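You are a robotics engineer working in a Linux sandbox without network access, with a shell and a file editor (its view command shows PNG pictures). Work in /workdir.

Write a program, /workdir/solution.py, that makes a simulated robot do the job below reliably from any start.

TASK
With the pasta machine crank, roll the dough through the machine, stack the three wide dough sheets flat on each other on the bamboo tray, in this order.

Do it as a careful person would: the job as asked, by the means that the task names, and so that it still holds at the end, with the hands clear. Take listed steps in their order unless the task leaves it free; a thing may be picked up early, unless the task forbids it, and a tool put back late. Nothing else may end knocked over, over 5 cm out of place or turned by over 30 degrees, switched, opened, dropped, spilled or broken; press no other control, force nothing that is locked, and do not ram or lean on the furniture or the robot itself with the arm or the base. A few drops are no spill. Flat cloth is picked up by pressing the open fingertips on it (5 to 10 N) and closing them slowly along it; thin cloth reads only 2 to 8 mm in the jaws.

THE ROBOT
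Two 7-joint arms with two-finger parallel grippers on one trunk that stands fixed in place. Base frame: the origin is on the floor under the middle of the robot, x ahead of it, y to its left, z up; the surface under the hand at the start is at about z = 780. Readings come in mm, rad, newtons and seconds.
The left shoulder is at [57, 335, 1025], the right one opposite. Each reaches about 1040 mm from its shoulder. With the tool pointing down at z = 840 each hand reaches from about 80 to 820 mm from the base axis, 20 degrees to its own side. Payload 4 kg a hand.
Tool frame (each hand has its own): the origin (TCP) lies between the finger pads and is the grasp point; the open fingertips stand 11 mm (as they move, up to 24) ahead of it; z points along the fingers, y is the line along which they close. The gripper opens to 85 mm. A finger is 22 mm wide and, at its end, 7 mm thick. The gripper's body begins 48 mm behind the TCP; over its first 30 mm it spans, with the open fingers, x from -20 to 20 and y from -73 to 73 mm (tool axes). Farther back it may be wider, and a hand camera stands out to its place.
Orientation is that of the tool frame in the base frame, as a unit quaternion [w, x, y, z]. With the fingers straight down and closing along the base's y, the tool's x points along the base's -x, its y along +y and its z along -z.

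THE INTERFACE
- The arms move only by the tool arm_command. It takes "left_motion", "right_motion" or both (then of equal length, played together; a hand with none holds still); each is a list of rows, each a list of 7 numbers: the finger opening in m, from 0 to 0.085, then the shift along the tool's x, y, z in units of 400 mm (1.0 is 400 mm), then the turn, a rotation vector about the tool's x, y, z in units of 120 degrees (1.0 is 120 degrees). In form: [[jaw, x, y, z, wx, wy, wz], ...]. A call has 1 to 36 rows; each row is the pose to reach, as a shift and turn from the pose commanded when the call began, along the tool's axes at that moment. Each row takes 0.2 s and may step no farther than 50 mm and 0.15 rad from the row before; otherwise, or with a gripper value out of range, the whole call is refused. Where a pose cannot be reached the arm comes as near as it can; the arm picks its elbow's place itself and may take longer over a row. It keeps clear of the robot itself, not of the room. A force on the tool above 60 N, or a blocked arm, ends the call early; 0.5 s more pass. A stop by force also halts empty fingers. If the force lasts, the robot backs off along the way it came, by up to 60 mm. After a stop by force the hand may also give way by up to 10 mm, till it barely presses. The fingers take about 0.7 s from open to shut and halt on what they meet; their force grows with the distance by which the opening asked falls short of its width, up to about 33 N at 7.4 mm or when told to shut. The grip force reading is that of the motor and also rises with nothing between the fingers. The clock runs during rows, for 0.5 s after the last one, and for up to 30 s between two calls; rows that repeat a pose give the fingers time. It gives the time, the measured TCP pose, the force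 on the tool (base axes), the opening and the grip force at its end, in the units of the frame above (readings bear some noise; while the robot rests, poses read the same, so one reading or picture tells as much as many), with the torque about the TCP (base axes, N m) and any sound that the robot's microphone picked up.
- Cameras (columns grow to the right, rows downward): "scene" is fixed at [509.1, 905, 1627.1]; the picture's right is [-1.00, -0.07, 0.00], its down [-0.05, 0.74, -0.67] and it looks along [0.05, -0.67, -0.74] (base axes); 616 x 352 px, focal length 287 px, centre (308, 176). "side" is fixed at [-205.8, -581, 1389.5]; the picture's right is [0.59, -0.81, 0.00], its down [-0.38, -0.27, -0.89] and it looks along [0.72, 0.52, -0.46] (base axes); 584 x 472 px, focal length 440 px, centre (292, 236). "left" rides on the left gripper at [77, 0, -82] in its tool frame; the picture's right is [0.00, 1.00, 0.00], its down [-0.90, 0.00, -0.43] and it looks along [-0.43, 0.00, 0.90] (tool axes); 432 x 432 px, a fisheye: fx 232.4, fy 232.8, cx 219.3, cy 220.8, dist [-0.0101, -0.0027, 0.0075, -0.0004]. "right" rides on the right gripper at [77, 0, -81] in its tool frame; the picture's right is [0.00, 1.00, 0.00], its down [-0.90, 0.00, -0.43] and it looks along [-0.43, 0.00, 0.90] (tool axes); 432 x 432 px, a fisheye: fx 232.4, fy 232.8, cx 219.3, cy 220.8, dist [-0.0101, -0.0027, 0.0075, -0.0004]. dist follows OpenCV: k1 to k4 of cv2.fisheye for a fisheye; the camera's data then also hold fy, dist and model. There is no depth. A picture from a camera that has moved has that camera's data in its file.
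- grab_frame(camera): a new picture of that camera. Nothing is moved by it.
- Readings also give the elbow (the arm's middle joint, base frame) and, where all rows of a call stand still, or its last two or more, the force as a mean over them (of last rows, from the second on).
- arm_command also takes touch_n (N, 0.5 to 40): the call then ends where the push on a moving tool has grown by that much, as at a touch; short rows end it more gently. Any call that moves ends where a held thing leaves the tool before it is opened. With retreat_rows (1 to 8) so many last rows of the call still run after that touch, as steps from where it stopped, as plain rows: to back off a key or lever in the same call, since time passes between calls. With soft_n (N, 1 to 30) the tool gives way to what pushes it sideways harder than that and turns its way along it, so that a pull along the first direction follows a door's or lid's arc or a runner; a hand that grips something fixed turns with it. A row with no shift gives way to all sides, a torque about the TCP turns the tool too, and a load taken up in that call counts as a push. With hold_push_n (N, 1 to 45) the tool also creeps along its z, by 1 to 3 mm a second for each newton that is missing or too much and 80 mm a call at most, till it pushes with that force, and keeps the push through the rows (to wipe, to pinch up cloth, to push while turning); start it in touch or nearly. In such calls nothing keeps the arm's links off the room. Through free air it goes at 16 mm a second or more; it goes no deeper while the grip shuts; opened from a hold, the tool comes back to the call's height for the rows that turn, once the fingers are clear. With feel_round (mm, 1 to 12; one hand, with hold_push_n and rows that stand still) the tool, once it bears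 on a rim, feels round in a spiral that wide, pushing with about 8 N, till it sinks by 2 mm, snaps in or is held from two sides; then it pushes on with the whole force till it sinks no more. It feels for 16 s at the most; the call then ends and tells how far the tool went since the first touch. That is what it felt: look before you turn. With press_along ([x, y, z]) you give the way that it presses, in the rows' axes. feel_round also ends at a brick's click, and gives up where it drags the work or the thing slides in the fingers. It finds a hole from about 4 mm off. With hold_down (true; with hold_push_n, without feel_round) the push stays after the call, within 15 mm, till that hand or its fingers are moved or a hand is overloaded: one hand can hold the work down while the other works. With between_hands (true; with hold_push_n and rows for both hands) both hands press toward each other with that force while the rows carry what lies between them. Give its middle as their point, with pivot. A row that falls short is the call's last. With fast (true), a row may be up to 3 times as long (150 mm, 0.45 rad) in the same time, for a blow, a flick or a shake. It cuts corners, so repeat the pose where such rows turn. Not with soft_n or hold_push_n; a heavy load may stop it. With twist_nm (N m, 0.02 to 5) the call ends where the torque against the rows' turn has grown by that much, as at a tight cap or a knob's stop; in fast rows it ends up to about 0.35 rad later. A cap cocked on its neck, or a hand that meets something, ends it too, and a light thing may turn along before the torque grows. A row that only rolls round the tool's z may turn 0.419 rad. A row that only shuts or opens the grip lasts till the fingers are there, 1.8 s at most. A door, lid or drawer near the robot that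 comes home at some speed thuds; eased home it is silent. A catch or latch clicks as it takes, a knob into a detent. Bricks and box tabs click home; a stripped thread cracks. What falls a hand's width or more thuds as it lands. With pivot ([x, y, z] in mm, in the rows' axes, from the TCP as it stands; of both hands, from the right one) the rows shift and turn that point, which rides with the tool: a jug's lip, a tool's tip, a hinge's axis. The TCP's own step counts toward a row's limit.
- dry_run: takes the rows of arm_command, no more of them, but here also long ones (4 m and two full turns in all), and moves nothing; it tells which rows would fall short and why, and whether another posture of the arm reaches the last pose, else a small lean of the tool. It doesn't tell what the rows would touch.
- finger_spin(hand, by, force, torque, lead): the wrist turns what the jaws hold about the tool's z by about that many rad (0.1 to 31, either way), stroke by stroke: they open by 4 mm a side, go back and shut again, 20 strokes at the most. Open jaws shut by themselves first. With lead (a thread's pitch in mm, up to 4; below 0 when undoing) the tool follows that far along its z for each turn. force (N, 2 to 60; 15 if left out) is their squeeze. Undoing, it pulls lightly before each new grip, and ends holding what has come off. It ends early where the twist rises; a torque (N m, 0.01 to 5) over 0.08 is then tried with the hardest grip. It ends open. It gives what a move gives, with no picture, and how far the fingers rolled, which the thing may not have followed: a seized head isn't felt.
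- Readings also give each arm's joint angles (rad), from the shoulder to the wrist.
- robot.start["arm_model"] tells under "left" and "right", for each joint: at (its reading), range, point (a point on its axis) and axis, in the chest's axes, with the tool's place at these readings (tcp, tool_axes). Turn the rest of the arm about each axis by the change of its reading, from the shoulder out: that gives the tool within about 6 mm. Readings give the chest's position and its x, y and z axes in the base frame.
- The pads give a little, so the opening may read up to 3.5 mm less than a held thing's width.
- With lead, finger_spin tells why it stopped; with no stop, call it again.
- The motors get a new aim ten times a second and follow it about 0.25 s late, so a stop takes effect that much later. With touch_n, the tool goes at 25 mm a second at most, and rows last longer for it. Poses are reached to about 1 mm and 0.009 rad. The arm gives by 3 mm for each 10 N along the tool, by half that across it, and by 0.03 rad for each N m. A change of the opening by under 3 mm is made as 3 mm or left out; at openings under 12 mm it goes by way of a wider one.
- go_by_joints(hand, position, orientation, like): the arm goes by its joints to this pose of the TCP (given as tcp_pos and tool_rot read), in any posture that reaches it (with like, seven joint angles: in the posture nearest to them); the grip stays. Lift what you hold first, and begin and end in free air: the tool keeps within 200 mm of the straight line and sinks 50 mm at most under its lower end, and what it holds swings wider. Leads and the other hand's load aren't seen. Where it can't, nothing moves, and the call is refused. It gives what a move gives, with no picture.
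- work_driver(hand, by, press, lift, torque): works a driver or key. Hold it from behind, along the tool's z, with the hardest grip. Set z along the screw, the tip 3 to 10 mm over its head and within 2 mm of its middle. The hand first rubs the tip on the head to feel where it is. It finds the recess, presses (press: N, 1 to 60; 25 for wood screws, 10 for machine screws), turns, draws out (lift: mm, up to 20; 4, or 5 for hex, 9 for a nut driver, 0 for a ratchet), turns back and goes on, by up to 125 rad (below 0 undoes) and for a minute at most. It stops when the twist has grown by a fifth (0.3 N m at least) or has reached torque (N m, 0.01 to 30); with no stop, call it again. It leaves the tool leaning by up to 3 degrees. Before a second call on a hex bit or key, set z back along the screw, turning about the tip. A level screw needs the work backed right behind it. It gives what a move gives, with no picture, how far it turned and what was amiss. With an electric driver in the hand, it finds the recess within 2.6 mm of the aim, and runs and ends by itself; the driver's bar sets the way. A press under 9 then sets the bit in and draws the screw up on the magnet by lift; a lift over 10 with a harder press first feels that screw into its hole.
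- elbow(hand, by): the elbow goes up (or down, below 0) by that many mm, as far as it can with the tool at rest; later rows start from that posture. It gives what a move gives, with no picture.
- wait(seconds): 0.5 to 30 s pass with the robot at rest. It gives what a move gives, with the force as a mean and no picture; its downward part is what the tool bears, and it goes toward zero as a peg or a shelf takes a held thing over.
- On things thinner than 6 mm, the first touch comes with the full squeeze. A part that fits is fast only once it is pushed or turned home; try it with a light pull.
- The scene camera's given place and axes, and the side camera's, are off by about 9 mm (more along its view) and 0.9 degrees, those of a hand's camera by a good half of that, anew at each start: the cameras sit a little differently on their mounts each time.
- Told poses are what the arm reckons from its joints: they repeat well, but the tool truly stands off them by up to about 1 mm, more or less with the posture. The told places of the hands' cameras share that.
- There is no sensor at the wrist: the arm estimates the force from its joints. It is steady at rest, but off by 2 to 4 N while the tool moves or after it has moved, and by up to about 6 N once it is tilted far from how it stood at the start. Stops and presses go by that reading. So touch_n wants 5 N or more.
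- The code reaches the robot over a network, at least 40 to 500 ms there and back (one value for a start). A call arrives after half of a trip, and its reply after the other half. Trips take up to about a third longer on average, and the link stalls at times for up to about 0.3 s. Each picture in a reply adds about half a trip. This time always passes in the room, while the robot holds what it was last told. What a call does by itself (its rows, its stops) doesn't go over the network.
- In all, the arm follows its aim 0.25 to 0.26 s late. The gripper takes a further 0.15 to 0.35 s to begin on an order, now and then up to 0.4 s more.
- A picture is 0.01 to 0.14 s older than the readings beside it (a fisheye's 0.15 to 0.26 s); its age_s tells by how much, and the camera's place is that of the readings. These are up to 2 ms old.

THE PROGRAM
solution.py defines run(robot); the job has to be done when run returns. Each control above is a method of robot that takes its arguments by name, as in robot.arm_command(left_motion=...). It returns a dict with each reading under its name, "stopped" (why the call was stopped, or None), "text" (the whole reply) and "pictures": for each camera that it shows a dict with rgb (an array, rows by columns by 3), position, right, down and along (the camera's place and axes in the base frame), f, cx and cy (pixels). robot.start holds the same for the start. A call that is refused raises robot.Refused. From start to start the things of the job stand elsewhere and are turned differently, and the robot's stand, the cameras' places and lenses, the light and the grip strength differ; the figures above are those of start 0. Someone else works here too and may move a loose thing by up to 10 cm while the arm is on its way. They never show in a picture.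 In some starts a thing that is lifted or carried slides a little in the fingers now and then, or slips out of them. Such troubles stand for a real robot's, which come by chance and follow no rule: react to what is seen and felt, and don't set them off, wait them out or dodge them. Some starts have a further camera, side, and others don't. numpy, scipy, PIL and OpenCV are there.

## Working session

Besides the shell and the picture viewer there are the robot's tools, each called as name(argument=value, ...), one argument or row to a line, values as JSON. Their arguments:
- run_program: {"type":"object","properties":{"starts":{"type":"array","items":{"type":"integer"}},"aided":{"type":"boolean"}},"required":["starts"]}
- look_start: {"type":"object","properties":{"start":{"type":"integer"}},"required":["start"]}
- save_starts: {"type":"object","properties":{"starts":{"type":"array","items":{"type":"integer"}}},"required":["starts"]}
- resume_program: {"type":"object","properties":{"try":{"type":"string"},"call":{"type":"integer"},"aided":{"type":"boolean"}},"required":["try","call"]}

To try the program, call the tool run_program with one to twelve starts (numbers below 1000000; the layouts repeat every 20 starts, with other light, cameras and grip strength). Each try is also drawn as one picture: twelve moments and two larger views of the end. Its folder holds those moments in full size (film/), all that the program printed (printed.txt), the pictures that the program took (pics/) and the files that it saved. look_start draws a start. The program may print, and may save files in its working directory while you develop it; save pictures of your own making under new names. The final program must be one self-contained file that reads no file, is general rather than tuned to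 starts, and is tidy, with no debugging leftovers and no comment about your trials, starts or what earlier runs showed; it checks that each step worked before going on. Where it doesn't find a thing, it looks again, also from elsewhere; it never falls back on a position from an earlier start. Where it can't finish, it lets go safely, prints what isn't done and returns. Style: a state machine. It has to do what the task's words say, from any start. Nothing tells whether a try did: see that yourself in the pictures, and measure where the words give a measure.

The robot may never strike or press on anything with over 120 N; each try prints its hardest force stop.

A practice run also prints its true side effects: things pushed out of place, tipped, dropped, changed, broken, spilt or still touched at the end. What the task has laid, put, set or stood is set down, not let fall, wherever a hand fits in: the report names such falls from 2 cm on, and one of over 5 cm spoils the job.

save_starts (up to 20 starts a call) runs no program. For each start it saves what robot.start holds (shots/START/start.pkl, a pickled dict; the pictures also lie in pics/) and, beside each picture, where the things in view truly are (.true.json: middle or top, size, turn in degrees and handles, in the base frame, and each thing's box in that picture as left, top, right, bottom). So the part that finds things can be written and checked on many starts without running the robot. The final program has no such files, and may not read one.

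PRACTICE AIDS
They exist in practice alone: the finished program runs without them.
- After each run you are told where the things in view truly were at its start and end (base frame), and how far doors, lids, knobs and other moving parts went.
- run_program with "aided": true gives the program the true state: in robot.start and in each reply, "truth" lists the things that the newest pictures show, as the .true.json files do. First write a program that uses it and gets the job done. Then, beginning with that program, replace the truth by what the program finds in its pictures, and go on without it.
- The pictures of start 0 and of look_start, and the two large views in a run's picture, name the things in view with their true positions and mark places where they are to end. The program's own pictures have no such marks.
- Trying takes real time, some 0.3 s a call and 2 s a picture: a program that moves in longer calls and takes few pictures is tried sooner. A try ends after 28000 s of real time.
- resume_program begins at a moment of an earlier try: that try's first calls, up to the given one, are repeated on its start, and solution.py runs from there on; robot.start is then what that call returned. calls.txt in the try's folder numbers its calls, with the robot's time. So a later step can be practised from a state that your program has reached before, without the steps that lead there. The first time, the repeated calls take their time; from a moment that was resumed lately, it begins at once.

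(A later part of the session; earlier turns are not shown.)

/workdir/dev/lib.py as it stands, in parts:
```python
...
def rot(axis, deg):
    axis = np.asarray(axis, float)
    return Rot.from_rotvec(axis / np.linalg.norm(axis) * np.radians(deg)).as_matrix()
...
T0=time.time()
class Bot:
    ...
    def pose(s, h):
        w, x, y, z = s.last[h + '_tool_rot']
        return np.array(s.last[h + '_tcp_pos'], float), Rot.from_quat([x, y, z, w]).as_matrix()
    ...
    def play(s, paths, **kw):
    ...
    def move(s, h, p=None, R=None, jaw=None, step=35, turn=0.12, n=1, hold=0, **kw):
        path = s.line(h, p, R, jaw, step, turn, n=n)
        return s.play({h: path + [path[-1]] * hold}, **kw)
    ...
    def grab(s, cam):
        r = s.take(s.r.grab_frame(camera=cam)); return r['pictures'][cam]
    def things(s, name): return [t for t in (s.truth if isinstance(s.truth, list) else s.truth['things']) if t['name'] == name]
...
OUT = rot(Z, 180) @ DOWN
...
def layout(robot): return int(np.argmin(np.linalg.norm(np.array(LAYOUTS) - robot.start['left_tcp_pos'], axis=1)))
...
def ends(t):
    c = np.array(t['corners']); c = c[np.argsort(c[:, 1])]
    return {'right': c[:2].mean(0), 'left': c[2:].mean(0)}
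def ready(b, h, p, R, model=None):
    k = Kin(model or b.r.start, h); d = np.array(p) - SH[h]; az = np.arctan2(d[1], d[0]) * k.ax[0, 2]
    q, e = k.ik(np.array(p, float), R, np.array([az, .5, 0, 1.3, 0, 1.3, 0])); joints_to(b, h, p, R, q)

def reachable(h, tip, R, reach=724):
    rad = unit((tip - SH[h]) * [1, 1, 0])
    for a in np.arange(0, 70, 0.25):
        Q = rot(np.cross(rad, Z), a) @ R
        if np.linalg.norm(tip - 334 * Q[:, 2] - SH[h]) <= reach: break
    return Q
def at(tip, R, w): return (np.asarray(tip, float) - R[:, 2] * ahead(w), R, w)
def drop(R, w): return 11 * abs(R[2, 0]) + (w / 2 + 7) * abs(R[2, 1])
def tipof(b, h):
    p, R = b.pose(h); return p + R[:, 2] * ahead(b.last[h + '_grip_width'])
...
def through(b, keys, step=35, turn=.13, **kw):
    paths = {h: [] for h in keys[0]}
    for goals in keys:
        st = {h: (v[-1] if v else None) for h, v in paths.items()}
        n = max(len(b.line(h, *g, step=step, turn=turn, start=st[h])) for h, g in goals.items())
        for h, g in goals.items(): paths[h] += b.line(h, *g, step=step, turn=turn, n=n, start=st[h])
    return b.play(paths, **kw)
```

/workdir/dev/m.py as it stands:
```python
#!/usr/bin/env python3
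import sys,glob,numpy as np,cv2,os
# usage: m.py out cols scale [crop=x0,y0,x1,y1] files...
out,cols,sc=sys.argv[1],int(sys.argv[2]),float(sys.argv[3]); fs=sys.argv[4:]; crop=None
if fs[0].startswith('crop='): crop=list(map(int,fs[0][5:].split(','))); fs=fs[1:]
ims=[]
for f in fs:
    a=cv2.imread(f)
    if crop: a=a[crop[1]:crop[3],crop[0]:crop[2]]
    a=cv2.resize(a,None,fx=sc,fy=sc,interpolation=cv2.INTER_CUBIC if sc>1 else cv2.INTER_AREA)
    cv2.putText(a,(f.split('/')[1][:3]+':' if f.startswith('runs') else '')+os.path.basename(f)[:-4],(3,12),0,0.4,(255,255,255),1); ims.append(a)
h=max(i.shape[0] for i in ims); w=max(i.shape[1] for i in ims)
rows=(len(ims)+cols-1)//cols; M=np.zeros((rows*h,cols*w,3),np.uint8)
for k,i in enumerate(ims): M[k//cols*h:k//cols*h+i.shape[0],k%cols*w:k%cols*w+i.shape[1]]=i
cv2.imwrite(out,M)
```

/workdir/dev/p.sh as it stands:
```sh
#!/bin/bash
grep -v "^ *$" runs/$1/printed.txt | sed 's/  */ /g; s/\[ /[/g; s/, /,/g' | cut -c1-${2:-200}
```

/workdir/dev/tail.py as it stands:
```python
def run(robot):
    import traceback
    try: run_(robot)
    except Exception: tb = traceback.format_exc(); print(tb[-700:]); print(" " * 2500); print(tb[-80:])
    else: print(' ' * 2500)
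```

View /workdir/start0/pics/000_scene.png

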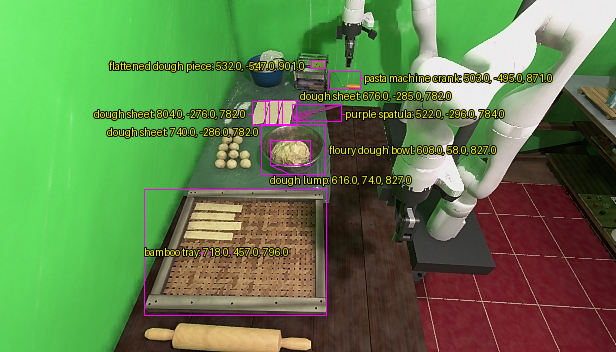

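View /workdir/start0/pics/000_right.png

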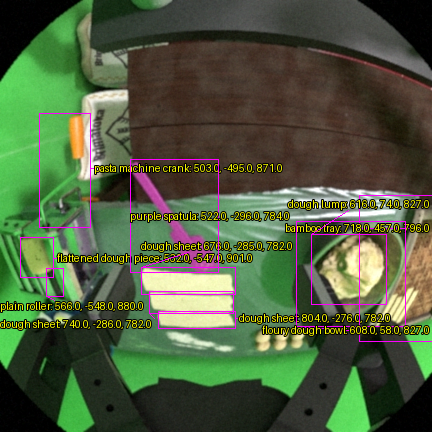

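```bash
cd /workdir && ls runs/014_start18 runs/014_start18/film runs/014_start16/pics runs/014_start2/pics; dev/p.sh 014_start18 170; dev/p.sh 014_start16 170
```

```text
runs/014_start16/pics:
000_left.json
000_left.png
000_right.json
000_right.png
000_scene.json
000_scene.png
000_side.json
000_side.png
025_left.json
025_left.png
027_left.json
027_left.png
028_side.json
028_side.png
034_left.json
034_left.png
035_right.json
035_right.png
037_left.json
037_left.png
061_left.json
061_left.png
063_left.json
063_left.png
064_side.json
064_side.png
069_left.json
069_left.png
070_right.json
070_right.png
073_left.json
073_left.png

runs/014_start18:
calls.txt
film
film.png
pics
printed.txt
solution.py

runs/014_start18/film:
00_0s.png
01_8s.png
02_8s.png
03_17s.png
04_22s.png
05_22s.png
06_27s.png
07_27s.png
08_34s.png
09_40s.png
10_40s.png
11_45s.png

runs/014_start2/pics:
000_left.json
000_left.png
000_right.json
000_right.png
000_scene.json
000_scene.png
000_side.json
000_side.png
017_left.json
017_left.png
019_left.json
019_left.png
020_side.json
020_side.png
026_left.json
026_left.png
027_right.json
027_right.png
029_left.json
029_left.png
044_left.json
044_left.png
046_left.json
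046_left.png
047_side.json
047_side.png
[joints] wall=6 t=7.6 p=[519.7 150. 1029.5] dp=[-0.3 0. -0.5] F=[-0.1,-1.4,0.9] w=85.3 g=0.0 
[0.349,0.459,-0.035,1.314,0.017,1.37,0.141] [236.9,271.0,1402.1]
[joints] wall=13 t=16.7 p=[559.8 -329.9 1030.4] dp=[-0.2 0.1 0.4] F=[0.1,0.7,0.7] w=85.3 g=0.0 
[0.019,0.469,0.031,1.293,-0.012,1.377,0.016] [251.0,-331.9,1400.0]
tilt 34.75 0.0
[r pinch 2.6] 34s t=26.0 tip=[675.3 -442.2 781.9] F=[0.5,0.2,4.2] w=4.1 g=2.7 
[r eased] 39s t=27.5 tip=[675.3 -441.3 782.4] F=[0.2,0.4,0.2] w=4.1 g=1.8 
 c [675,-384,782] [[698,-465,781],[703,-282,781],[649,-291,781],[636,-469,782]] top 796.0
[l pinch 16.1] 84s t=38.1 tip=[684.2 -320.3 804.4] F=[0.4,2.4,7.5] w=48.7 g=2.3 left hand out of reach,approached as far as the arm can: row 1 (row 1: joint 4 at its end 
[l eased] 92s t=40.0 tip=[681.5 -324.6 806.9] F=[1.8,-4.8,10.6] w=6.4 g=0.0 left hand out of reach,approached as far as the arm can: row 1 (row 1: joint 4 at its end (1 i
 c [675,-384,783] [[699,-463,782],[703,-282,781],[649,-291,781],[634,-467,782]] top 798.0
[l lifted] 108s t=43.5 tip=[667.4 -342.7 865.9] F=[0.3,-1.5,0.4] w=6.4 g=0.0 
[r lifted] 108s t=43.5 tip=[655.3 -418.8 872. ] F=[2.5,-0.1,0.2] w=3.5 g=0.6 
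 c [660,-385,825] [[702,-307,781],[647,-307,781],[614,-442,860],[680,-440,862]] top 886.0
LOST
[joints] wall=6 t=7.7 p=[520.1 149.6 1030. ] dp=[0.1 -0.4 0. ] F=[-0.4,1.0,3.8] w=85.3 g=0.1 
[0.344,0.459,-0.038,1.312,0.012,1.37,0.148] [237.1,271.9,1402.0]
[joints] wall=13 t=15.8 p=[560.3 -330. 1029.8] dp=[0.3 0. -0.2] F=[-0.3,0.1,0.9] w=85.3 g=0.0 
[-0.016,0.471,-0.019,1.293,0.007,1.374,-0.003] [250.9,-338.1,1400.2]
tilt 19.25 0.0
[r pinch 2.6] 37s t=26.6 tip=[676.1 -216.7 781.5] F=[1.0,0.4,5.2] w=9.7 g=1.4 
[r eased] 41s t=28.0 tip=[674.8 -216.5 782.4] F=[1.4,0.4,-0.2] w=9.4 g=0.4 
 c [675,-283,782] [[702,-380,781],[712,-210,783],[646,-190,785],[636,-373,782]] top 792.0
[r pinch 2.7] 65s t=38.7 tip=[675.8 -346.1 781.7] F=[-0.9,1.6,5.5] w=4.7 g=2.0 
[r eased] 70s t=40.0 tip=[675.1 -346.7 783.2] F=[0.7,1.4,1.2] w=4.3 g=1.6 
 c [675,-285,783] [[712,-211,783],[645,-193,785],[633,-372,782],[699,-369,782]] top 796.0
[l pinch 0.2] 104s t=50.7 tip=[683.7 -218.3 783.6] F=[0.1,1.0,4.9] w=4.7 g=3.9 
[l eased] 111s t=52.0 tip=[682.1 -219.1 787.3] F=[0.7,-0.3,0.7] w=4.3 g=2.8 
 c [675,-285,784] [[710,-219,783],[638,-193,793],[632,-371,782],[700,-368,783]] top 798.0
[l lifted] 125s t=55.0 tip=[664.6 -241.9 875. ] F=[-1.0,0.7,0.6] w=4.0 g=2.1 
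[r lifted] 125s t=55.0 tip=[654.2 -325.5 871.5] F=[0.5,-0.4,-0.6] w=4.3 g=0.9 
 c [656,-284,864] [[693,-246,869],[621,-216,870],[612,-349,863],[680,-346,866]] top 887.0
[l carried] 146s t=61.5 tip=[571.1 447.6 903.8] F=[-1.7,0.5,1.8] w=3.6 g=1.8 
[r carried] 146s t=61.5 tip=[519.7 375.2 898.3] F=[0.5,0.8,-0.4] w=4.3 g=1.1 
 c [543,412,889] [[595,432,896],[541,490,897],[472,374,886],[534,347,892]] top 915.0
[l laid] 155s t=64.6 tip=[581. 470.1 801.9] F=[-1.8,-0.1,0.3] w=3.6 g=2.4 
[r laid] 155s t=64.6 tip=[509.5 354.6 795.6] F=[0.7,1.8,1.0] w=4.3 g=0.6 
 c [542,413,795] [[604,453,794],[550,512,796],[462,352,792],[524,326,792]] top 814.0
 c [543,415,794] [[601,473,792],[555,516,795],[463,358,791],[526,328,792]] top 810.0
tilt 27.5 0.0
[r pinch 2.4] 187s t=84.4 tip=[740.4 -211.4 781.5] F=[-0.6,-2.5,5.3] w=9.4 g=1.2 
[r eased] 189s t=85.7 tip=[739.7 -210.5 782.4] F=[0.7,-1.8,-0.2] w=8.6 g=0.3 
 c [740,-284,782] [[766,-372,781],[774,-205,782],[705,-190,787],[708,-372,781]] top 791.0
[r pinch 2.7] 217s t=97.5 tip=[739.8 -341.2 782.3] F=[1.3,-1.4,4.7] w=5.8 g=1.5 
[r eased] 221s t=98.8 tip=[739.7 -342.4 782.6] F=[1.1,-0.8,2.5] w=5.8 g=1.0 
 c [739,-288,783] [[772,-358,783],[774,-211,782],[705,-196,787],[709,-365,781]] top 791.0
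[l pinch 0.4] 251s t=109.7 tip=[745.9 -214.1 784.6] F=[-0.6,-1.5,6.1] w=4.7 g=1.8 
[l eased] 256s t=111.0 tip=[746.4 -211.4 787. ] F=[0.5,-1.9,0.4] w=4.3 g=1.1 
 c [739,-285,784] [[772,-357,783],[772,-210,781],[702,-190,784],[708,-364,781]] top 797.0
[l lifted] 265s t=113.8 tip=[729.2 -235.4 875. ] F=[-0.1,0.4,0.3] w=4.3 g=1.2 
[r lifted] 265s t=113.8 tip=[720.2 -320.4 871.2] F=[-0.2,1.2,-0.9] w=5.0 g=0.2 
 c [722,-285,859] [[757,-239,868],[685,-217,864],[689,-342,866],[754,-334,868]] top 885.0
[l carried] 285s t=121.1 tip=[565.1 449.7 905.5] F=[-1.1,0.7,-0.3] w=4.3 g=1.1 
[r carried] 285s t=121.1 tip=[527.1 377.3 896.6] F=[-0.1,1.9,-2.3] w=5.0 g=0.8 
 c [542,409,885] [[588,439,896],[534,484,893],[491,368,886],[553,352,891]] top 914.0
[l laid] 294s t=124.2 tip=[575.6 472.2 806.2] F=[0.1,0.1,1.1] w=4.0 g=1.3 
[r laid] 294s t=124.2 tip=[516.3 355.6 798.9] F=[-1.3,2.1,2.6] w=5.0 g=0.1 
 c [541,407,799] [[601,461,803],[543,507,795],[478,348,797],[544,330,798]] top 815.0
 c [541,407,799] [[601,459,803],[553,510,798],[479,350,803],[545,332,799]] top 813.0
tilt 37.0 3.25
[r pinch 1.8] 344s t=146.5 tip=[804.2 -208.4 781.5] F=[0.2,-0.2,4.4] w=9.7 g=0.2 
[r eased] 351s t=147.8 tip=[803.1 -208.4 782.3] F=[0.1,-0.3,-0.5] w=9.7 g=0.1 
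 c [803,-275,782] [[832,-367,782],[814,-185,785],[764,-189,785],[775,-360,782]] top 791.0
[r pinch 1.8] 391s t=159.7 tip=[803.8 -332.3 782.1] F=[-0.6,0.5,4.6] w=4.0 g=2.4 
[r eased] 395s t=160.9 tip=[802.7 -333.5 783. ] F=[0.1,1.4,1.0] w=3.6 g=1.7 
 c [803,-277,783] [[833,-356,782],[815,-187,785],[764,-191,784],[767,-344,783]] top 792.0
 ~~~~~~^^^^^^^^^^^^^^^^^^^^^^^^^^^^^^^^^^^^^^
 File "solution.py",line 48,in move
 return s.play({h: path + [path[-1]] * hold},**kw)
 ~~~~~~^^^^^^^^^^^^^^^^^^^^^^^^^^^^^^^^^^^^^
 File "solution.py",line 34,in play
 r = s.take(s.r.arm_command(**{h + '_motion': s.rows(h,v[i:i + 36]) for h,v in paths.items()},**kw))
 ~~~~~~~~~~~~~~~^^^^^^^^^^^^^^^^^^^^^^^^^^^^^^^^^^^^^^^^^^^^^^^^^^^^^^^^^^^^^^^^^^^^^^^^^^^
 ~~~~~~~~~~~~^^
Refused: row 1 steps farther than a row can; nothing moved
used(got["refused"])
Refused: row 1 steps farther than a row can; nothing moved
```

```bash
cd /workdir && python dev/m.py /tmp/a.png 3 0.7 runs/014_start18/film/0[6-9]*.png runs/014_start18/film/1*.png && python dev/m.py /tmp/b.png 3 1 runs/014_start16/pics/0{27_left,28_side,37_left,69_left,70_right,73_left}.png; cat runs/014_start18/calls.txt | cut -c1-150
```

```text
1 7.6 s go_by_joints
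2 16.7 s go_by_joints
3 19.6 s arm_command
4 21.8 s arm_command
5 26.0 s arm_command
6 27.5 s arm_command
7 29.2 s arm_command
8 34.3 s arm_command
9 36.5 s arm_command
10 38.1 s arm_command
11 40.0 s arm_command
12 40.4 s grab_frame
13 43.5 s arm_command
14 44.0 s grab_frame
15 44.6 s grab_frame
```

View /tmp/a.png

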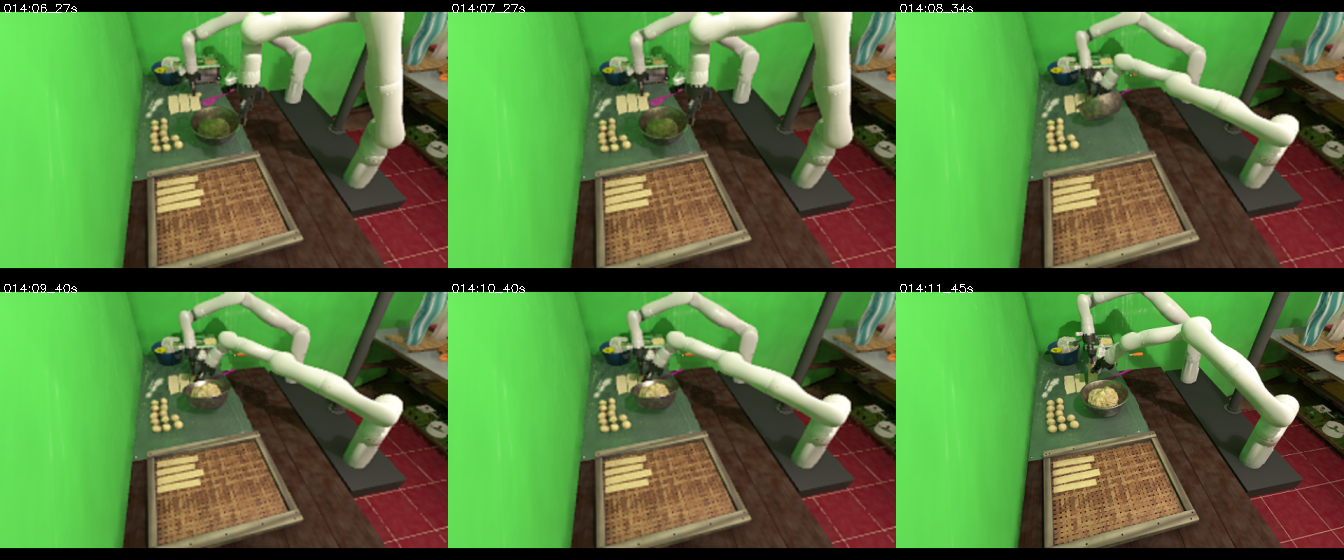

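View /tmp/b.png

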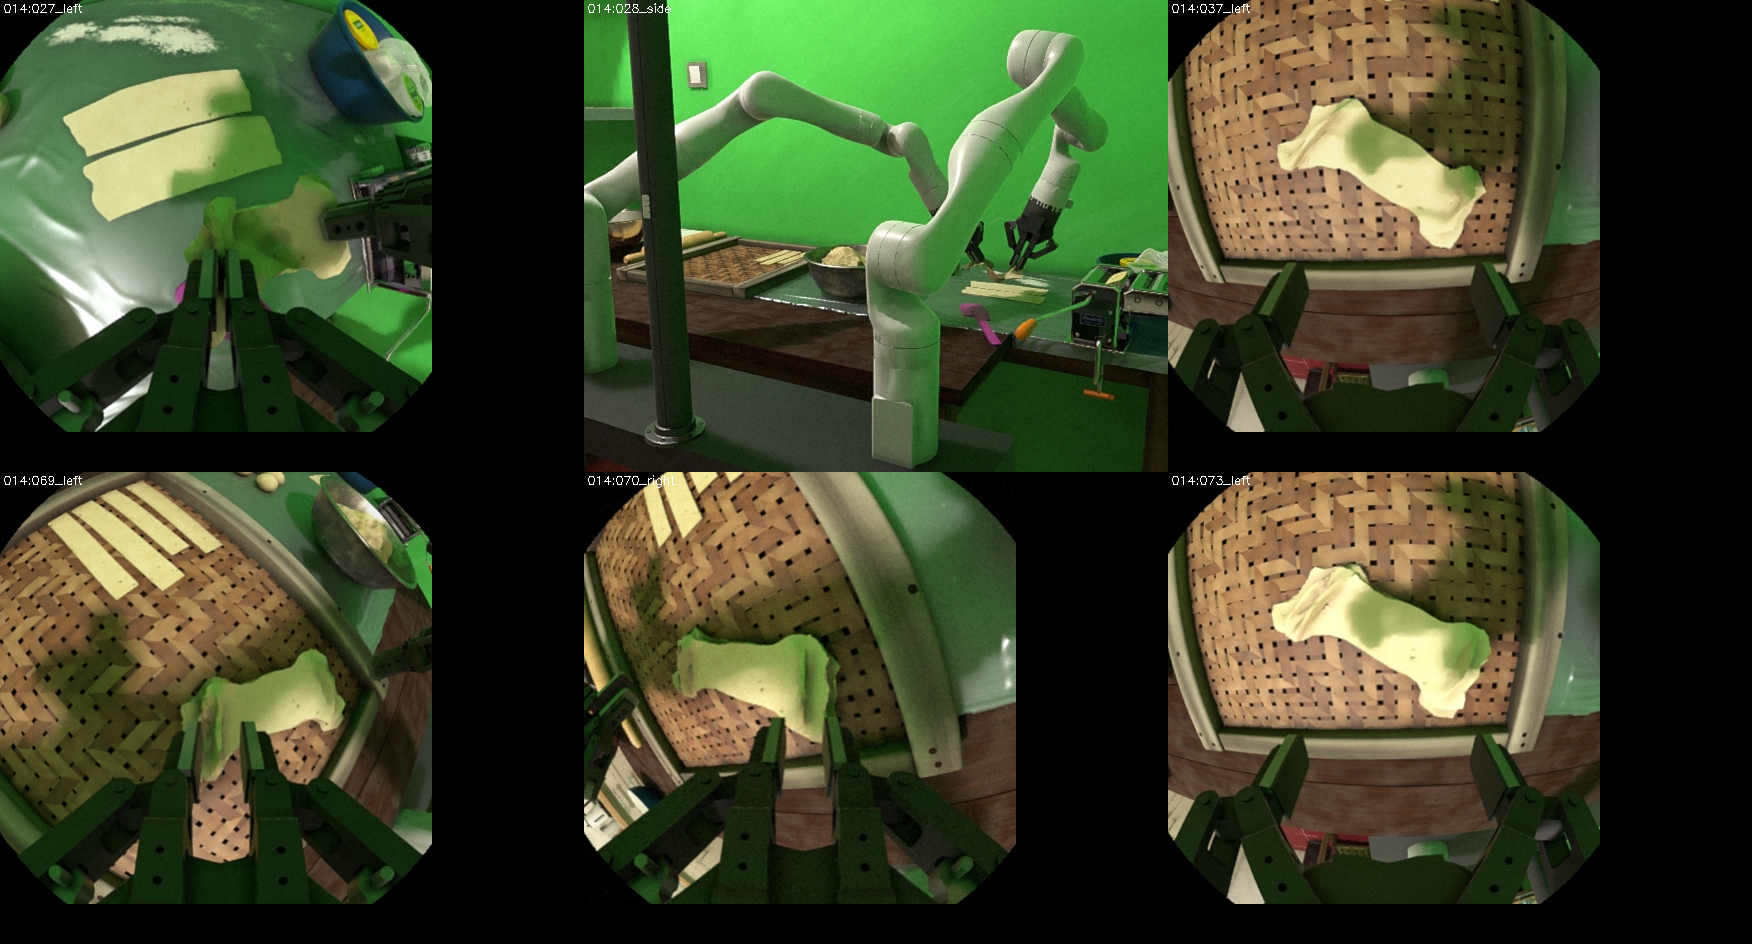

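```bash
cd /workdir && ls dev; cat dev/e9.py | head -70; cat dev/e10.py; dev/p.sh 012_start1 150 | head -50
```

```text
a.png
b.png
c.png
d.png
e1.py
e10.py
e11.py
e2.py
e3.py
e4.py
e5.py
e6.py
e7.py
e8.py
e9.py
k1.py
lib.py
m.py
m_right.png
m_scene.png
mont.py
mont2.py
p.sh
summ.py
tail.py
v.py
z.py
def spat(b, fast):
    h = 'right'; s = b.things('purple spatula')[0]; c = np.array(s['centre']) * [1, 1, 0] + Z * 780; az = s['yaw'] + 180; d = rot(Z, az) @ X
    sh = min(b.things('dough sheet'), key=lambda t: t['centre'][0]); sc = np.array(sh['centre'])
    g = c - d * 50; R = rot(Z, az) @ OUT; tip = c + d * 133
    through(b, [{h: at(c + d * 60 + Z * 70, R, 85)}]); b.grab(h)
    through(b, [{h: at(g + Z * 40, R, 36)}, {h: at(g + Z * 4, R, 36)}], step=15)
    b.play({h: [(at(g + Z * 1, R, 18)[0], R, 0)] * 3}); brief(b, h, 'grip')
    p0 = b.cmd[h][0]
    def put(t, yaw, pitch, roll=0):
        Q = rot(Z, yaw) @ rot(Y, pitch) @ rot(X, roll) @ rot(Z, -az); return {h: (np.array(t, float) + Q @ (p0 - tip), Q @ R, 0)}
    through(b, [put(tip + [0, 0, 20], az, 0)], step=10)
    if not fast:
        through(b, [put([560, -150, 900], 0, 0)]); ready(b, 'left', [520, -50, 950], rot(X, -50) @ rot(Z, -90) @ DOWN); b.grab('left')
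        goto(b, {'left': (np.array([520, 100, 1000.]), b.cmd['left'][1], 85)})
    y = sc[1]
    through(b, [put([620, y, 810], 0, 12), put([620, y, 779], 0, 12)], step=15); brief(b, h, 'down'); b.tell('purple spatula')
    if fast: b.play({h: [put([695, y, 779], 0, 12)[h]] * 2}, fast=True)
    else:
        goto(b, put([660, y, 779], 0, 12), step=6); sheet(b, sc); b.grab(h)
        goto(b, put([695, y, 779], 0, 12), step=6)
    brief(b, h, 'in'); sheet(b, sc); b.grab(h); b.tell('purple spatula')
    goto(b, put([695, y, 830], 0, 0), step=10); sheet(b, sc); b.grab(h); b.grab('scene')
def rev(b, sites):
    h = 'right'; sheets = sorted(b.things('dough sheet'), key=lambda t: t['centre'][0])
    for t, (w0, foot) in zip(sheets, sites):
        e = ends(t)['right'] * [1, 1, 0] + Z * 780; c = np.array(t['centre']); p = e + Y * (foot + w0 / 2); p[0] = c[0]
        R = reachable(h, p + Z * 20, OUT, 729); P = lambda w, up, dy=0: at(p + Z * (up + drop(R, 0)) + Y * dy, R if up < 30 else reachable(h, p + Z * up + Y * dy, OUT), w)
        def st(tag):
            l = b.last; s = min(b.things('dough sheet'), key=lambda k: abs(k['centre'][0] - c[0])); k = np.array(s['corners']); k = k[np.argsort(k[:, 1])]
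            print(f"  {tag}: z={tipof(b, h)[2]-780:.1f} w={l[h + '_grip_width']} g={l[h + '_grasp_force']} top={s['top_z']-780:.0f} cor={[(int(q[1] - p[1]), int(q[2] - 780)) for q in k]}", flush=True); return s['top_z'] - 780
        print(w0, foot, f'{time.time()-T0:.0f}s')
        through(b, [{h: P(w0, 45)}, {h: P(w0, 7)}], step=25); st('above')
        b.move(h, P(w0, -6)[0], R, touch_n=5, step=2); dz = b.pose(h)[0][2] - P(w0, 0)[0][2]
        b.play({h: [P(w, dz) for w in np.r_[np.linspace(w0, 8, int((w0 - 8) / 4) + 1)[1:], 8]]}, hold_push_n=6); st('at8')
        b.play({h: [P(3, dz + 3)] * 2}); st('shut')
        goto(b, {h: P(3, 50, 20)}, step=12); goto(b, {h: P(3, 130, 40)}, step=20); st('lift'); b.grab('side')
        b.take(b.r.wait(seconds=3)); st('wait')
        through(b, [{h: P(3, 100, 70)}, {h: P(3, 60, 35)}, {h: P(3, 25, 8)}, {h: P(3, 4, 0)}], step=12); st('laid'); b.grab(h)
        b.play({h: [P(8, 4)] * 2})
        b.move(h, P(8, -6)[0], R, touch_n=5, step=2); dz = b.pose(h)[0][2] - P(8, 0)[0][2]
        b.play({h: [P(w, dz) for w in np.r_[np.linspace(8, 85, 16)[1:], 85]]}, hold_push_n=5); st('spread')
        goto(b, {h: P(85, 70)}, step=15); top = st('free'); b.grab(h)
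        if top > 50: print('STUCK'); return
def run_(robot):
    b = Bot(robot); L = layout(robot)
    ready(b, 'right', [560, -330, 1030], OUT)
    if L in (1, 4): spat(b, L == 4)
    else: rev(b, {2: [(85, 52), (85, 25), (70, 25)], 16: [(70, 25), (70, 10), (85, 10)]}[L])
# kind, w0, start centre (mm inside end), end centre, gap
V = dict(A=('along', 44, 26, 26, 6), B=('along', 52, 30, 30, 6), C=('along', 60, 35, 35, 7), D=('along', 64, 37, 60, 7),
         E=('across', 44, 14, 14, 6), F=('across', 44, 25, 25, 6), G=('across', 46, 58, 58, 6), H=('along', 52, 30, 30, 8))
PLAN = {1: 'ABCDEF', 4: 'EFGHAB', 6: 'CGAEBD', 11: 'HDFBCG'}
def site(b, t, side, name):
    h = 'right'; kind, w0, s0, s1, gap = V[name]; o = Y if side == 'left' else -Y; e = ends(t)[side] * [1, 1, 0] + Z * 780; c = np.array(t['centre']); e[0] = c[0]
    B = OUT if kind == 'along' else rot(Z, 90 if side == 'right' else -90) @ OUT
    R = reachable(h, e - o * s0 + Z * 20, B, 729)
    def P(s, w, up=0):
        p = e - o * s + Z * (up + drop(R, 0)); return at(p, R if up < 25 else reachable(h, p, B), w)
    def st(tag):
        l = b.last; s = min(b.things('dough sheet'), key=lambda k: abs(k['centre'][0] - c[0]))
        print(f"  {tag}: {l[h + '_grip_width']}/{l[h + '_grasp_force']} top={s['top_z']-780:.0f}", flush=True); return s['top_z'] - 780
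    print(name, int(c[0]), side)
    through(b, [{h: P(s0, w0, 45)}, {h: P(s0, w0, 7)}], step=25)
    b.move(h, P(s0, w0, -6)[0], R, touch_n=5, step=2); dz = b.pose(h)[0][2] - P(s0, w0)[0][2]
    n = int((w0 - gap) / 3.3)
    b.play({h: [P(s0 + (s1 - s0) * u, w0 + (gap - w0) * u, dz) for u in np.r_[np.linspace(0, 1, n + 1)[1:], 1, 1]]}, hold_push_n=5); st('pinch'); b.grab(h)
    b.play({h: [P(s1, gap, 4)] * 5}); st('eased')
    through(b, [{h: P(s1 + 8, gap, 30)}, {h: P(s1 + 45, gap, 80)}], step=12); st('lift')
    b.take(b.r.wait(seconds=3)); st('wait')
    through(b, [{h: P(s1 + 8, gap, 30)}, {h: P(s1 - 2, gap, 4)}], step=12); st('laid')
    b.play({h: [P(s1 - 2, 20, 4)] * 2})
    goto(b, {h: P(s1 - 2, 20, 36)}, step=12); top = st('free')
    if top > 32: b.grab(h); return False
    through(b, [{h: P(s1 - 2, 0, 30)}]); goto(b, {h: P(s1 - 2, 0, 2.5)}, step=5)
    through(b, [{h: P(s1 - 2, 0, 30)}, {h: P(s1 - 2, 60, 45)}], step=8); top = st('stamped'); b.grab(h)
    return top <= 32
def run_(robot):
    b = Bot(robot); plan = PLAN[layout(robot)]
    sheets = sorted(b.things('dough sheet'), key=lambda t: t['centre'][0])
    ready(b, 'right', [560, -330, 1030], OUT)
    for i, name in enumerate(plan):
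        if not site(b, sheets[i // 2], ('left', 'right')[i % 2], name): print('STUCK'); return
[joints] wall=6 t=7.8 p=[560.2 -329.8 1030. ] dp=[0.2 0.2 0. ] F=[-0.8,-1.0,0.7] w=85.1 g=0.1 
[-0.003,0.473,0.002,1.292,-0.002,1.377,0.009] [250.9,-336.0,1399.9]
[r grip] 14s t=13.7 tip=[478.5 -320.1 780.7] F=[-0.4,0.5,-0.4] w=19.6 g=24.4 
[joints] wall=30 t=27.7 p=[520.2 -50.1 949.7] dp=[0.2 -0.1 -0.3] F=[-1.9,-2.6,0.6] w=85.1 g=0.0 
[0.34,0.637,0.063,1.682,-1.192,0.951,-1.056] [297.9,252.0,1362.9]
[r down] 37s t=32.9 tip=[441.4 -285.1 818.3] F=[-0.3,0.0,0.2] w=19.6 g=24.9 
 {'name': 'purple spatula','centre': [491.0,-285.0,811.0],'size': [266.0,60.0,8.0],'yaw': 180.0,'tilt': 12,'foot_top_z': [780.0,841.0]}
 c [679,-285,782] [[702,-179,781],[654,-187,783],[636,-373,782],[701,-383,781]] top 783.0
[r in] 52s t=36.9 tip=[516.3 -285.2 817.6] F=[-2.0,-0.7,0.8] w=19.6 g=25.3 
 c [691,-285,782] [[699,-173,781],[658,-186,781],[646,-378,782],[698,-391,781]] top 785.0
 {'name': 'purple spatula','centre': [566.0,-285.0,811.0],'size': [266.0,60.0,8.0],'yaw': 180.0,'tilt': 12,'foot_top_z': [780.0,841.0]}
 c [690,-285,782] [[699,-173,781],[658,-186,781],[646,-378,782],[698,-391,781]] top 785.0
```

```bash
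cd /workdir && cat dev/e5.py | head -50; for r in 007_start16 007_start2 008_start2; do echo == $r; dev/p.sh $r 140 | head -24; done; echo; dev/p.sh 012_start16 150 | head -20
```

```text
def run(robot):
    b = Bot(robot); h = 'right'
    sx = robot.start['pictures']['side']['position'][0]
    mode = 'drag' if sx < -600 else 'along' if sx > -350 else 'across'
    c = np.array(min(b.things('dough sheet'), key=lambda t: t['centre'][0])['centre'])
    print(mode)
    def st(tag, *cams):
        b.show(h, tag)
        for c in cams: b.grab(c)
        t = min(b.things('dough sheet'), key=lambda t: t['centre'][0])
        return sheet(b, np.array(t['centre']))
    b.move(h, [550, c[1] + 50, 1000], rot(Z, -90 if b.last['right_joint angles'][6] > 0 else 90) @ DOWN, turn=.145)
    p = c + ([0, 85, 0] if mode == 'drag' else [0, 0, 0]); R = OUT if mode != 'across' else b.cmd[h][1]; z = R[:, 2]; w = 30
    b.move(h, p - z * 32, R, w, turn=.145); st('above', h)
    b.move(h, p - z * 12, R, touch_n=5, step=2)
    b.move(h, jaw=3, n=6, hold=1, hold_push_n=6); st('pinch', h)
    g = b.cmd[h][0]
    b.move(h, g + [0, 0, 14], step=8); b.sync(h); t = st('lift1')
    if mode == 'drag':
        b.move(h, g + [0, 25, 8], step=6); st('d1')
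        b.move(h, g + [0, 50, 8], step=6); st('d2', h)
        b.move(h, g + [-50, 70, 8], step=6); st('d3', h)
        b.move(h, g + [-120, 70, 6], step=6); st('d4', h)
    else:
        b.move(h, g + [0, 0, 60], step=10); st('lift2', 'side')
        b.move(h, g + [0, 0, 130], step=10); st('lift3', 'side', h)
        b.take(robot.wait(seconds=4)); st('wait', 'side')
        b.move(h, g + [0, 0, 60], step=10); st('down1', 'side')
        b.move(h, g + [0, 0, 30], step=10); st('down2', 'side')
        b.move(h, g + [0, 0, 10], step=10); st('down3', 'side', h)
    b.move(h, jaw=16); st('open')
    b.move(h, b.cmd[h][0] + [0, 0, 60]); st('up', h)
== 007_start16
drag
[above] wall=5 t=5.7 p=[676.2 -199.7 813.3] dp=[0.2 0.3 -0.7] F=[0.5,0.9,0.4] w=29.9 g=0.0 
 c [676,-285,782] [[703,-182,781],[649,-191,781],[636,-373,782],[702,-380,781]] top 783.0
[pinch] wall=20 t=11.2 p=[676.1 -200.1 806.4] dp=[0. 0. 0.] F=[-0.3,-2.1,6.3] w=2.5 g=4.7 
 c [676,-284,782] [[708,-188,781],[646,-189,781],[636,-373,782],[702,-380,781]] top 789.0
[lift1] wall=28 t=12.6 p=[675.3 -199.5 817.2] dp=[0. 0. 0.] F=[0.5,1.6,-0.6] w=2.2 g=3.4 
 c [676,-283,783] [[708,-187,792],[645,-188,791],[636,-373,782],[702,-380,781]] top 801.0
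[d1] wall=33 t=14.3 p=[676. -175.8 814.2] dp=[-0.1 -0.7 -0.2] F=[2.1,-1.0,-0.2] w=2.2 g=3.2 
 c [675,-274,782] [[706,-161,788],[645,-166,785],[636,-373,782],[702,-380,781]] top 799.0
[d2] wall=37 t=16.1 p=[676.3 -150.1 814.2] dp=[0.2 0. -0.2] F=[0.6,0.0,0.6] w=2.2 g=3.3 
 c [675,-268,782] [[706,-137,788],[645,-141,785],[636,-373,782],[702,-380,781]] top 799.0
[d3] wall=45 t=18.9 p=[626.9 -130.4 814.2] dp=[0.8 -0.3 -0.2] F=[1.3,0.9,-0.4] w=2.2 g=2.6 
 c [663,-262,782] [[702,-380,781],[656,-116,790],[596,-121,786],[636,-373,782]] top 799.0
[d4] wall=56 t=22.3 p=[556.4 -130.2 812.5] dp=[0.3 -0.1 0.1] F=[-0.6,0.8,0.9] w=1.4 g=3.0 
 c [646,-263,782] [[702,-380,781],[587,-116,791],[525,-121,786],[655,-385,783]] top 798.0
[open] wall=63 t=23.9 p=[556.7 -130.4 812.5] dp=[0.6 -0.3 0.1] F=[-0.8,0.7,0.6] w=15.8 g=0.1 
 c [647,-263,782] [[702,-380,781],[591,-117,790],[531,-125,785],[655,-385,783]] top 798.0
[up] wall=65 t=25.1 p=[556.6 -130.6 872.6] dp=[0.5 -0.5 0.2] F=[0.0,0.9,1.0] w=15.5 g=0.1 
 c [647,-263,782] [[702,-380,781],[592,-117,789],[531,-125,785],[655,-385,783]] top 798.0
== 007_start2
along
[above] wall=5 t=5.7 p=[675.4 -284.8 813.7] dp=[-0.6 0.2 -0.3] F=[-1.9,0.9,0.3] w=30.5 g=0.1 
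 c [676,-285,782] [[703,-182,781],[649,-191,781],[636,-373,782],[702,-380,781]] top 783.0
[pinch] wall=29 t=11.7 p=[677.4 -285. 806.2] dp=[0. 0. 0.] F=[-0.7,-0.2,5.4] w=1.7 g=0.0 
 c [676,-286,782] [[703,-183,781],[654,-189,780],[636,-373,782],[702,-380,781]] top 788.0
[lift1] wall=44 t=12.9 p=[675.4 -285.2 815.9] dp=[0. 0. 0.] F=[-0.5,0.0,0.9] w=1.7 g=0.2 
 c [675,-286,784] [[703,-183,781],[654,-189,780],[636,-373,782],[702,-380,781]] top 798.0
[lift2] wall=58 t=14.7 p=[677.2 -284.4 867. ] dp=[-0.2 0.6 0.8] F=[0.5,-0.2,1.1] w=1.7 g=0.1 
 c [677,-285,811] [[701,-201,783],[649,-213,785],[639,-354,788],[703,-362,785]] top 849.0
[lift3] wall=82 t=16.8 p=[677.3 -284.9 936.1] dp=[-0.1 0.1 -0.1] F=[-1.0,-0.4,-1.1] w=1.7 g=0.0 
 c [677,-285,866] [[705,-262,845],[647,-260,833],[641,-304,830],[707,-314,822]] top 918.0
[wait] wall=123 t=21.6 p=[677.5 -284.9 936.6] dp=[0.1 0.1 0.4] F=[-1.6,0.2,-2.0] w=1.7 g=0.1 
 c [677,-285,862] [[704,-265,840],[646,-264,828],[642,-299,825],[707,-309,835]] top 918.0
[down1] wall=135 t=23.7 p=[677.8 -285.2 866.2] dp=[0.4 -0.2 0. ] F=[0.0,-1.4,0.8] w=1.7 g=0.1 
 c [677,-284,809] [[707,-250,801],[654,-240,797],[650,-323,800],[705,-322,798]] top 848.0
[down2] wall=144 t=25.0 p=[677.1 -285.3 836.2] dp=[-0.3 -0.3 0. ] F=[-0.7,-0.6,0.3] w=1.7 g=0.0 
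 c [677,-284,795] [[708,-243,792],[652,-235,791],[645,-326,789],[701,-332,793]] top 818.0
[down3] wall=151 t=26.2 p=[677.6 -284.7 816.2] dp=[0.2 0.3 0. ] F=[-0.2,0.2,1.2] w=1.7 g=0.0 
 c [677,-283,787] [[706,-238,790],[650,-232,787],[648,-332,788],[704,-331,787]] top 799.0
[open] wall=162 t=27.6 p=[677.5 -284.8 816.5] dp=[0.1 0.2 0.3] F=[-0.1,0.2,1.1] w=16.3 g=0.1 
 c [677,-284,787] [[706,-238,790],[650,-232,787],[648,-332,788],[704,-331,788]] top 800.0
[up] wall=169 t=28.6 p=[677.2 -284.6 876.2] dp=[-0.2 0.4 0. ] F=[-0.7,1.3,-1.3] w=16.3 g=0.1 
 c [677,-283,819] [[712,-256,819],[652,-250,807],[643,-307,814],[701,-317,811]] top 860.0
== 008_start2
{'w': 36,'depth': 20,'gap': 4,'lean': 4,'skew': 1,'press': 0}
left z [0.18,-0.25,-0.95] y [0.66,0.75,-0.07] [701.2 -175.6 780.5] [676. -204.5 780.5]
right z [0.0,0.07,-1.0] y [0.0,-1.0,-0.07] [669. -381.5 780.5] [669. -358.5 780.5]
[above] wall=4 t=5.7 p=[498.6 64.4 1055.5] dp=[0. 0. 0.] F=[-0.2,2.4,-0.5] w=36.5 g=0.0 left hand out of reach,approached as far as the arm 
Traceback (most recent call last):
 File "solution.py",line 153,in run
 try: run_(robot)
 ~~~~^^^^^^^
 File "solution.py",line 134,in run_
 p = tcp(ini,w); b.move(h,p - [0,0,8],touch_n=5,step=1.5); dz = b.pose(h)[0][2] - p[2]; print(' touch dz',round(dz,1),b.last[h + '_wrist_for
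 ~~~~~~^^^^^^^^^^^^^^^^^^^^^^^^^^^^^^^^^^^^^^^
 File "solution.py",line 48,in move
 return s.play({h: path + [path[-1]] * hold},**kw)
 ~~~~~~^^^^^^^^^^^^^^^^^^^^^^^^^^^^^^^^^^^^^
 File "solution.py",line 34,in play
 r = s.take(s.r.arm_command(**{h + '_motion': s.rows(h,v[i:i + 36]) for h,v in paths.items()},**kw))
 ~~~~~~~~~~~~~~~^^^^^^^^^^^^^^^^^^^^^^^^^^^^^^^^^^^^^^^^^^^^^^^^^^^^^^^^^^^^^^^^^^^^^^^^^^^

[joints] wall=7 t=8.1 p=[559.3 -329.6 1029.7] dp=[-0.7 0.4 -0.3] F=[0.1,-0.1,-0.3] w=85.3 g=0.1 
[-0.012,0.475,-0.017,1.29,0.01,1.381,-0.005] [252.0,-337.9,1399.1]
70 25 7s
 above: z=7.1 w=72.0 g=0.0 top=3 cor=[(-63,1),(-56,2),(125,1),(134,1)]
 at8: z=1.7 w=7.9 g=1.8 top=16 cor=[(-49,2),(-41,1),(113,1),(123,1)]
 shut: z=2.6 w=3.2 g=7.1 top=19 cor=[(-45,2),(-39,1),(113,1),(123,1)]
 lift: z=127.4 w=2.9 g=6.8 top=146 cor=[(24,92),(40,126),(40,118),(57,5)]
 wait: z=127.2 w=2.9 g=6.3 top=146 cor=[(27,90),(40,124),(40,115),(57,6)]
 laid: z=4.3 w=2.5 g=6.2 top=22 cor=[(-41,5),(0,3),(17,5),(65,1)]
 spread: z=4.0 w=86.0 g=0.7 top=15 cor=[(-63,2),(-23,4),(75,2),(80,2)]
 free: z=68.9 w=85.3 g=0.1 top=16 cor=[(-77,6),(-30,9),(60,3),(85,3)]
70 10 131s
 above: z=6.0 w=70.6 g=0.0 top=3 cor=[(-45,1),(-45,1),(146,1),(148,1)]
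 at8: z=1.3 w=8.3 g=1.4 top=15 cor=[(-37,3),(-20,3),(145,1),(147,1)]
 shut: z=2.0 w=6.8 g=0.1 top=22 cor=[(-34,1),(-18,2),(145,1),(147,1)]
 lift: z=129.2 w=3.6 g=0.0 top=25 cor=[(-32,1),(-27,3),(145,1),(147,1)]
 wait: z=129.5 w=3.6 g=0.1 top=25 cor=[(-32,1),(-27,3),(145,1),(147,1)]
 laid: z=4.8 w=3.6 g=0.1 top=9 cor=[(-33,1),(-28,3),(145,1),(147,1)]
 spread: z=1.0 w=86.0 g=0.7 top=8 cor=[(-44,1),(-34,3),(147,1),(149,1)]
 free: z=66.4 w=85.3 g=0.0 top=8 cor=[(-43,1),(-34,4),(147,1),(149,1)]
```

```bash
cd /workdir && cat > dev/e12.py <<'EOF'
# one hand, -y end: w0, centre, shift
VAR = {2: (52, 30, 0), 16: (52, 30, 20), 18: (64, 36, 14), 5: (50, 46, 6)}
def glide(b, h, pts, Rf, w, vmax=45, acc=9):
    pts = np.array([tipof(b, h)] + [np.array(p, float) for p in pts]); s = np.r_[0, np.cumsum(np.linalg.norm(np.diff(pts, axis=0), axis=1))]
    n = 1
    while True:
        v = np.minimum(vmax, acc * np.minimum(np.arange(1, n + 1), np.arange(n, 0, -1)))
        if v.sum() >= s[-1]: break
        n += 1
    u = np.cumsum(v) / v.sum() * s[-1]; P = np.array([np.interp(u, s, pts[:, k]) for k in range(3)]).T
    return through(b, [{h: at(p, reachable(h, p, Rf(k / s[-1])), w)} for p, k in zip(P, u)], step=49.5, turn=.148)
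def run_(robot):
    b = Bot(robot); h = 'right'; w0, s0, sh = VAR[layout(robot)]; gap = 6
    sheets = sorted(b.things('dough sheet'), key=lambda t: t['centre'][0]); tray = b.things('bamboo tray')[0]
    T = rot(Z, tray['yaw'] + 90); corner = np.array(tray['centre']) + T @ [-210, -175, 0]; corner[2] = 790
    ready(b, 'left', [400, 700, 1000], rot(Z, -90) @ rot(Y, -35) @ OUT); ready(b, 'right', [560, -330, 1030], OUT)
    for i, t in enumerate(sheets):
        c = np.array(t['centre']); e = np.array([c[0], ends(t)['right'][1], 780]); tip = e + Y * s0
        def st(tag):
            p = tipof(b, h); l = b.last; s = min(b.things('dough sheet'), key=lambda k: min(np.linalg.norm(np.array(q) - p) for q in k['corners']) - k['centre'][2] * 2)
            k = np.array(s['corners']) - p; k = k[np.argsort(np.linalg.norm(k, axis=1))]
            print(f"  {tag} {time.time()-T0:.0f}s z={p[2]:.0f} {l[h + '_grip_width']}/{l[h + '_grasp_force']} top={s['top_z']:.0f} {k.astype(int).tolist()}", l['stopped'] or '', flush=True); return s
        R = reachable(h, tip + Z * 8, OUT, 731)
        P = lambda u, up: at(tip + sh * Y * u + Z * (up + drop(R, 0)), R, w0 + (gap - w0) * u)
        Q = lambda p, w=gap, B=OUT: {h: at(p, reachable(h, p, B), w)}
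        through(b, [Q(tip + [-15, 0, 45], w0), {h: P(0, 7)}], step=30)
        b.move(h, P(0, -6)[0], R, touch_n=5, step=2); dz = b.pose(h)[0][2] - P(0, 0)[0][2]
        n = int((w0 - gap) / 3.3)
        b.play({h: [P(u, dz) for u in np.r_[np.linspace(0, 1, n + 1)[1:], 1, 1]]}, hold_push_n=5, press_along=list(map(float, -R[2]))); st('pinch')
        b.play({h: [P(1, 6)] * 3}); tip = tip + sh * Y
        prof = [(0, 15), (6, 30), (18, 50), (40, 80), (68, 110), (95, 140), (100, 190)]
        through(b, [Q(tip + [0, d, z]) for d, z in prof], step=20); s = st('lift')
        if s['top_z'] < 850: print('LOST'); continue
        yaw = -45; B = rot(Z, yaw) @ OUT; d = rot(Z, yaw) @ Y; goal = corner + T @ [65, 65, 2 * i]
        glide(b, h, [[430, tip[1] + 160, 980], [430, corner[1] - 40, 1000], goal + d * 105 + Z * 200], lambda u: rot(Z, yaw * u) @ OUT, gap); st('carried'); b.grab('left')
        through(b, [Q(goal + d * k + Z * z, gap, B) for k, z in [(112, 160)] + prof[-2::-1] + [(-3, 7)]], step=14); st('laid')
        through(b, [Q(goal - d * 3 + Z * 9, 20, B)] * 3 + [Q(goal - d * 15 + Z * 60, 20, B)], step=12); s = st('free')
        through(b, [Q(goal + Z * 130, 85, B)]); b.grab(h)
        if s['top_z'] > 835: print('STUCK'); return
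        through(b, [Q(np.array([450, 0, 1000.]), 40), Q(np.array([640, c[1] - 30, 950.]), 40)])
EOF
cat dev/lib.py dev/e12.py dev/tail.py > solution.py
```

```text
(no output)
```

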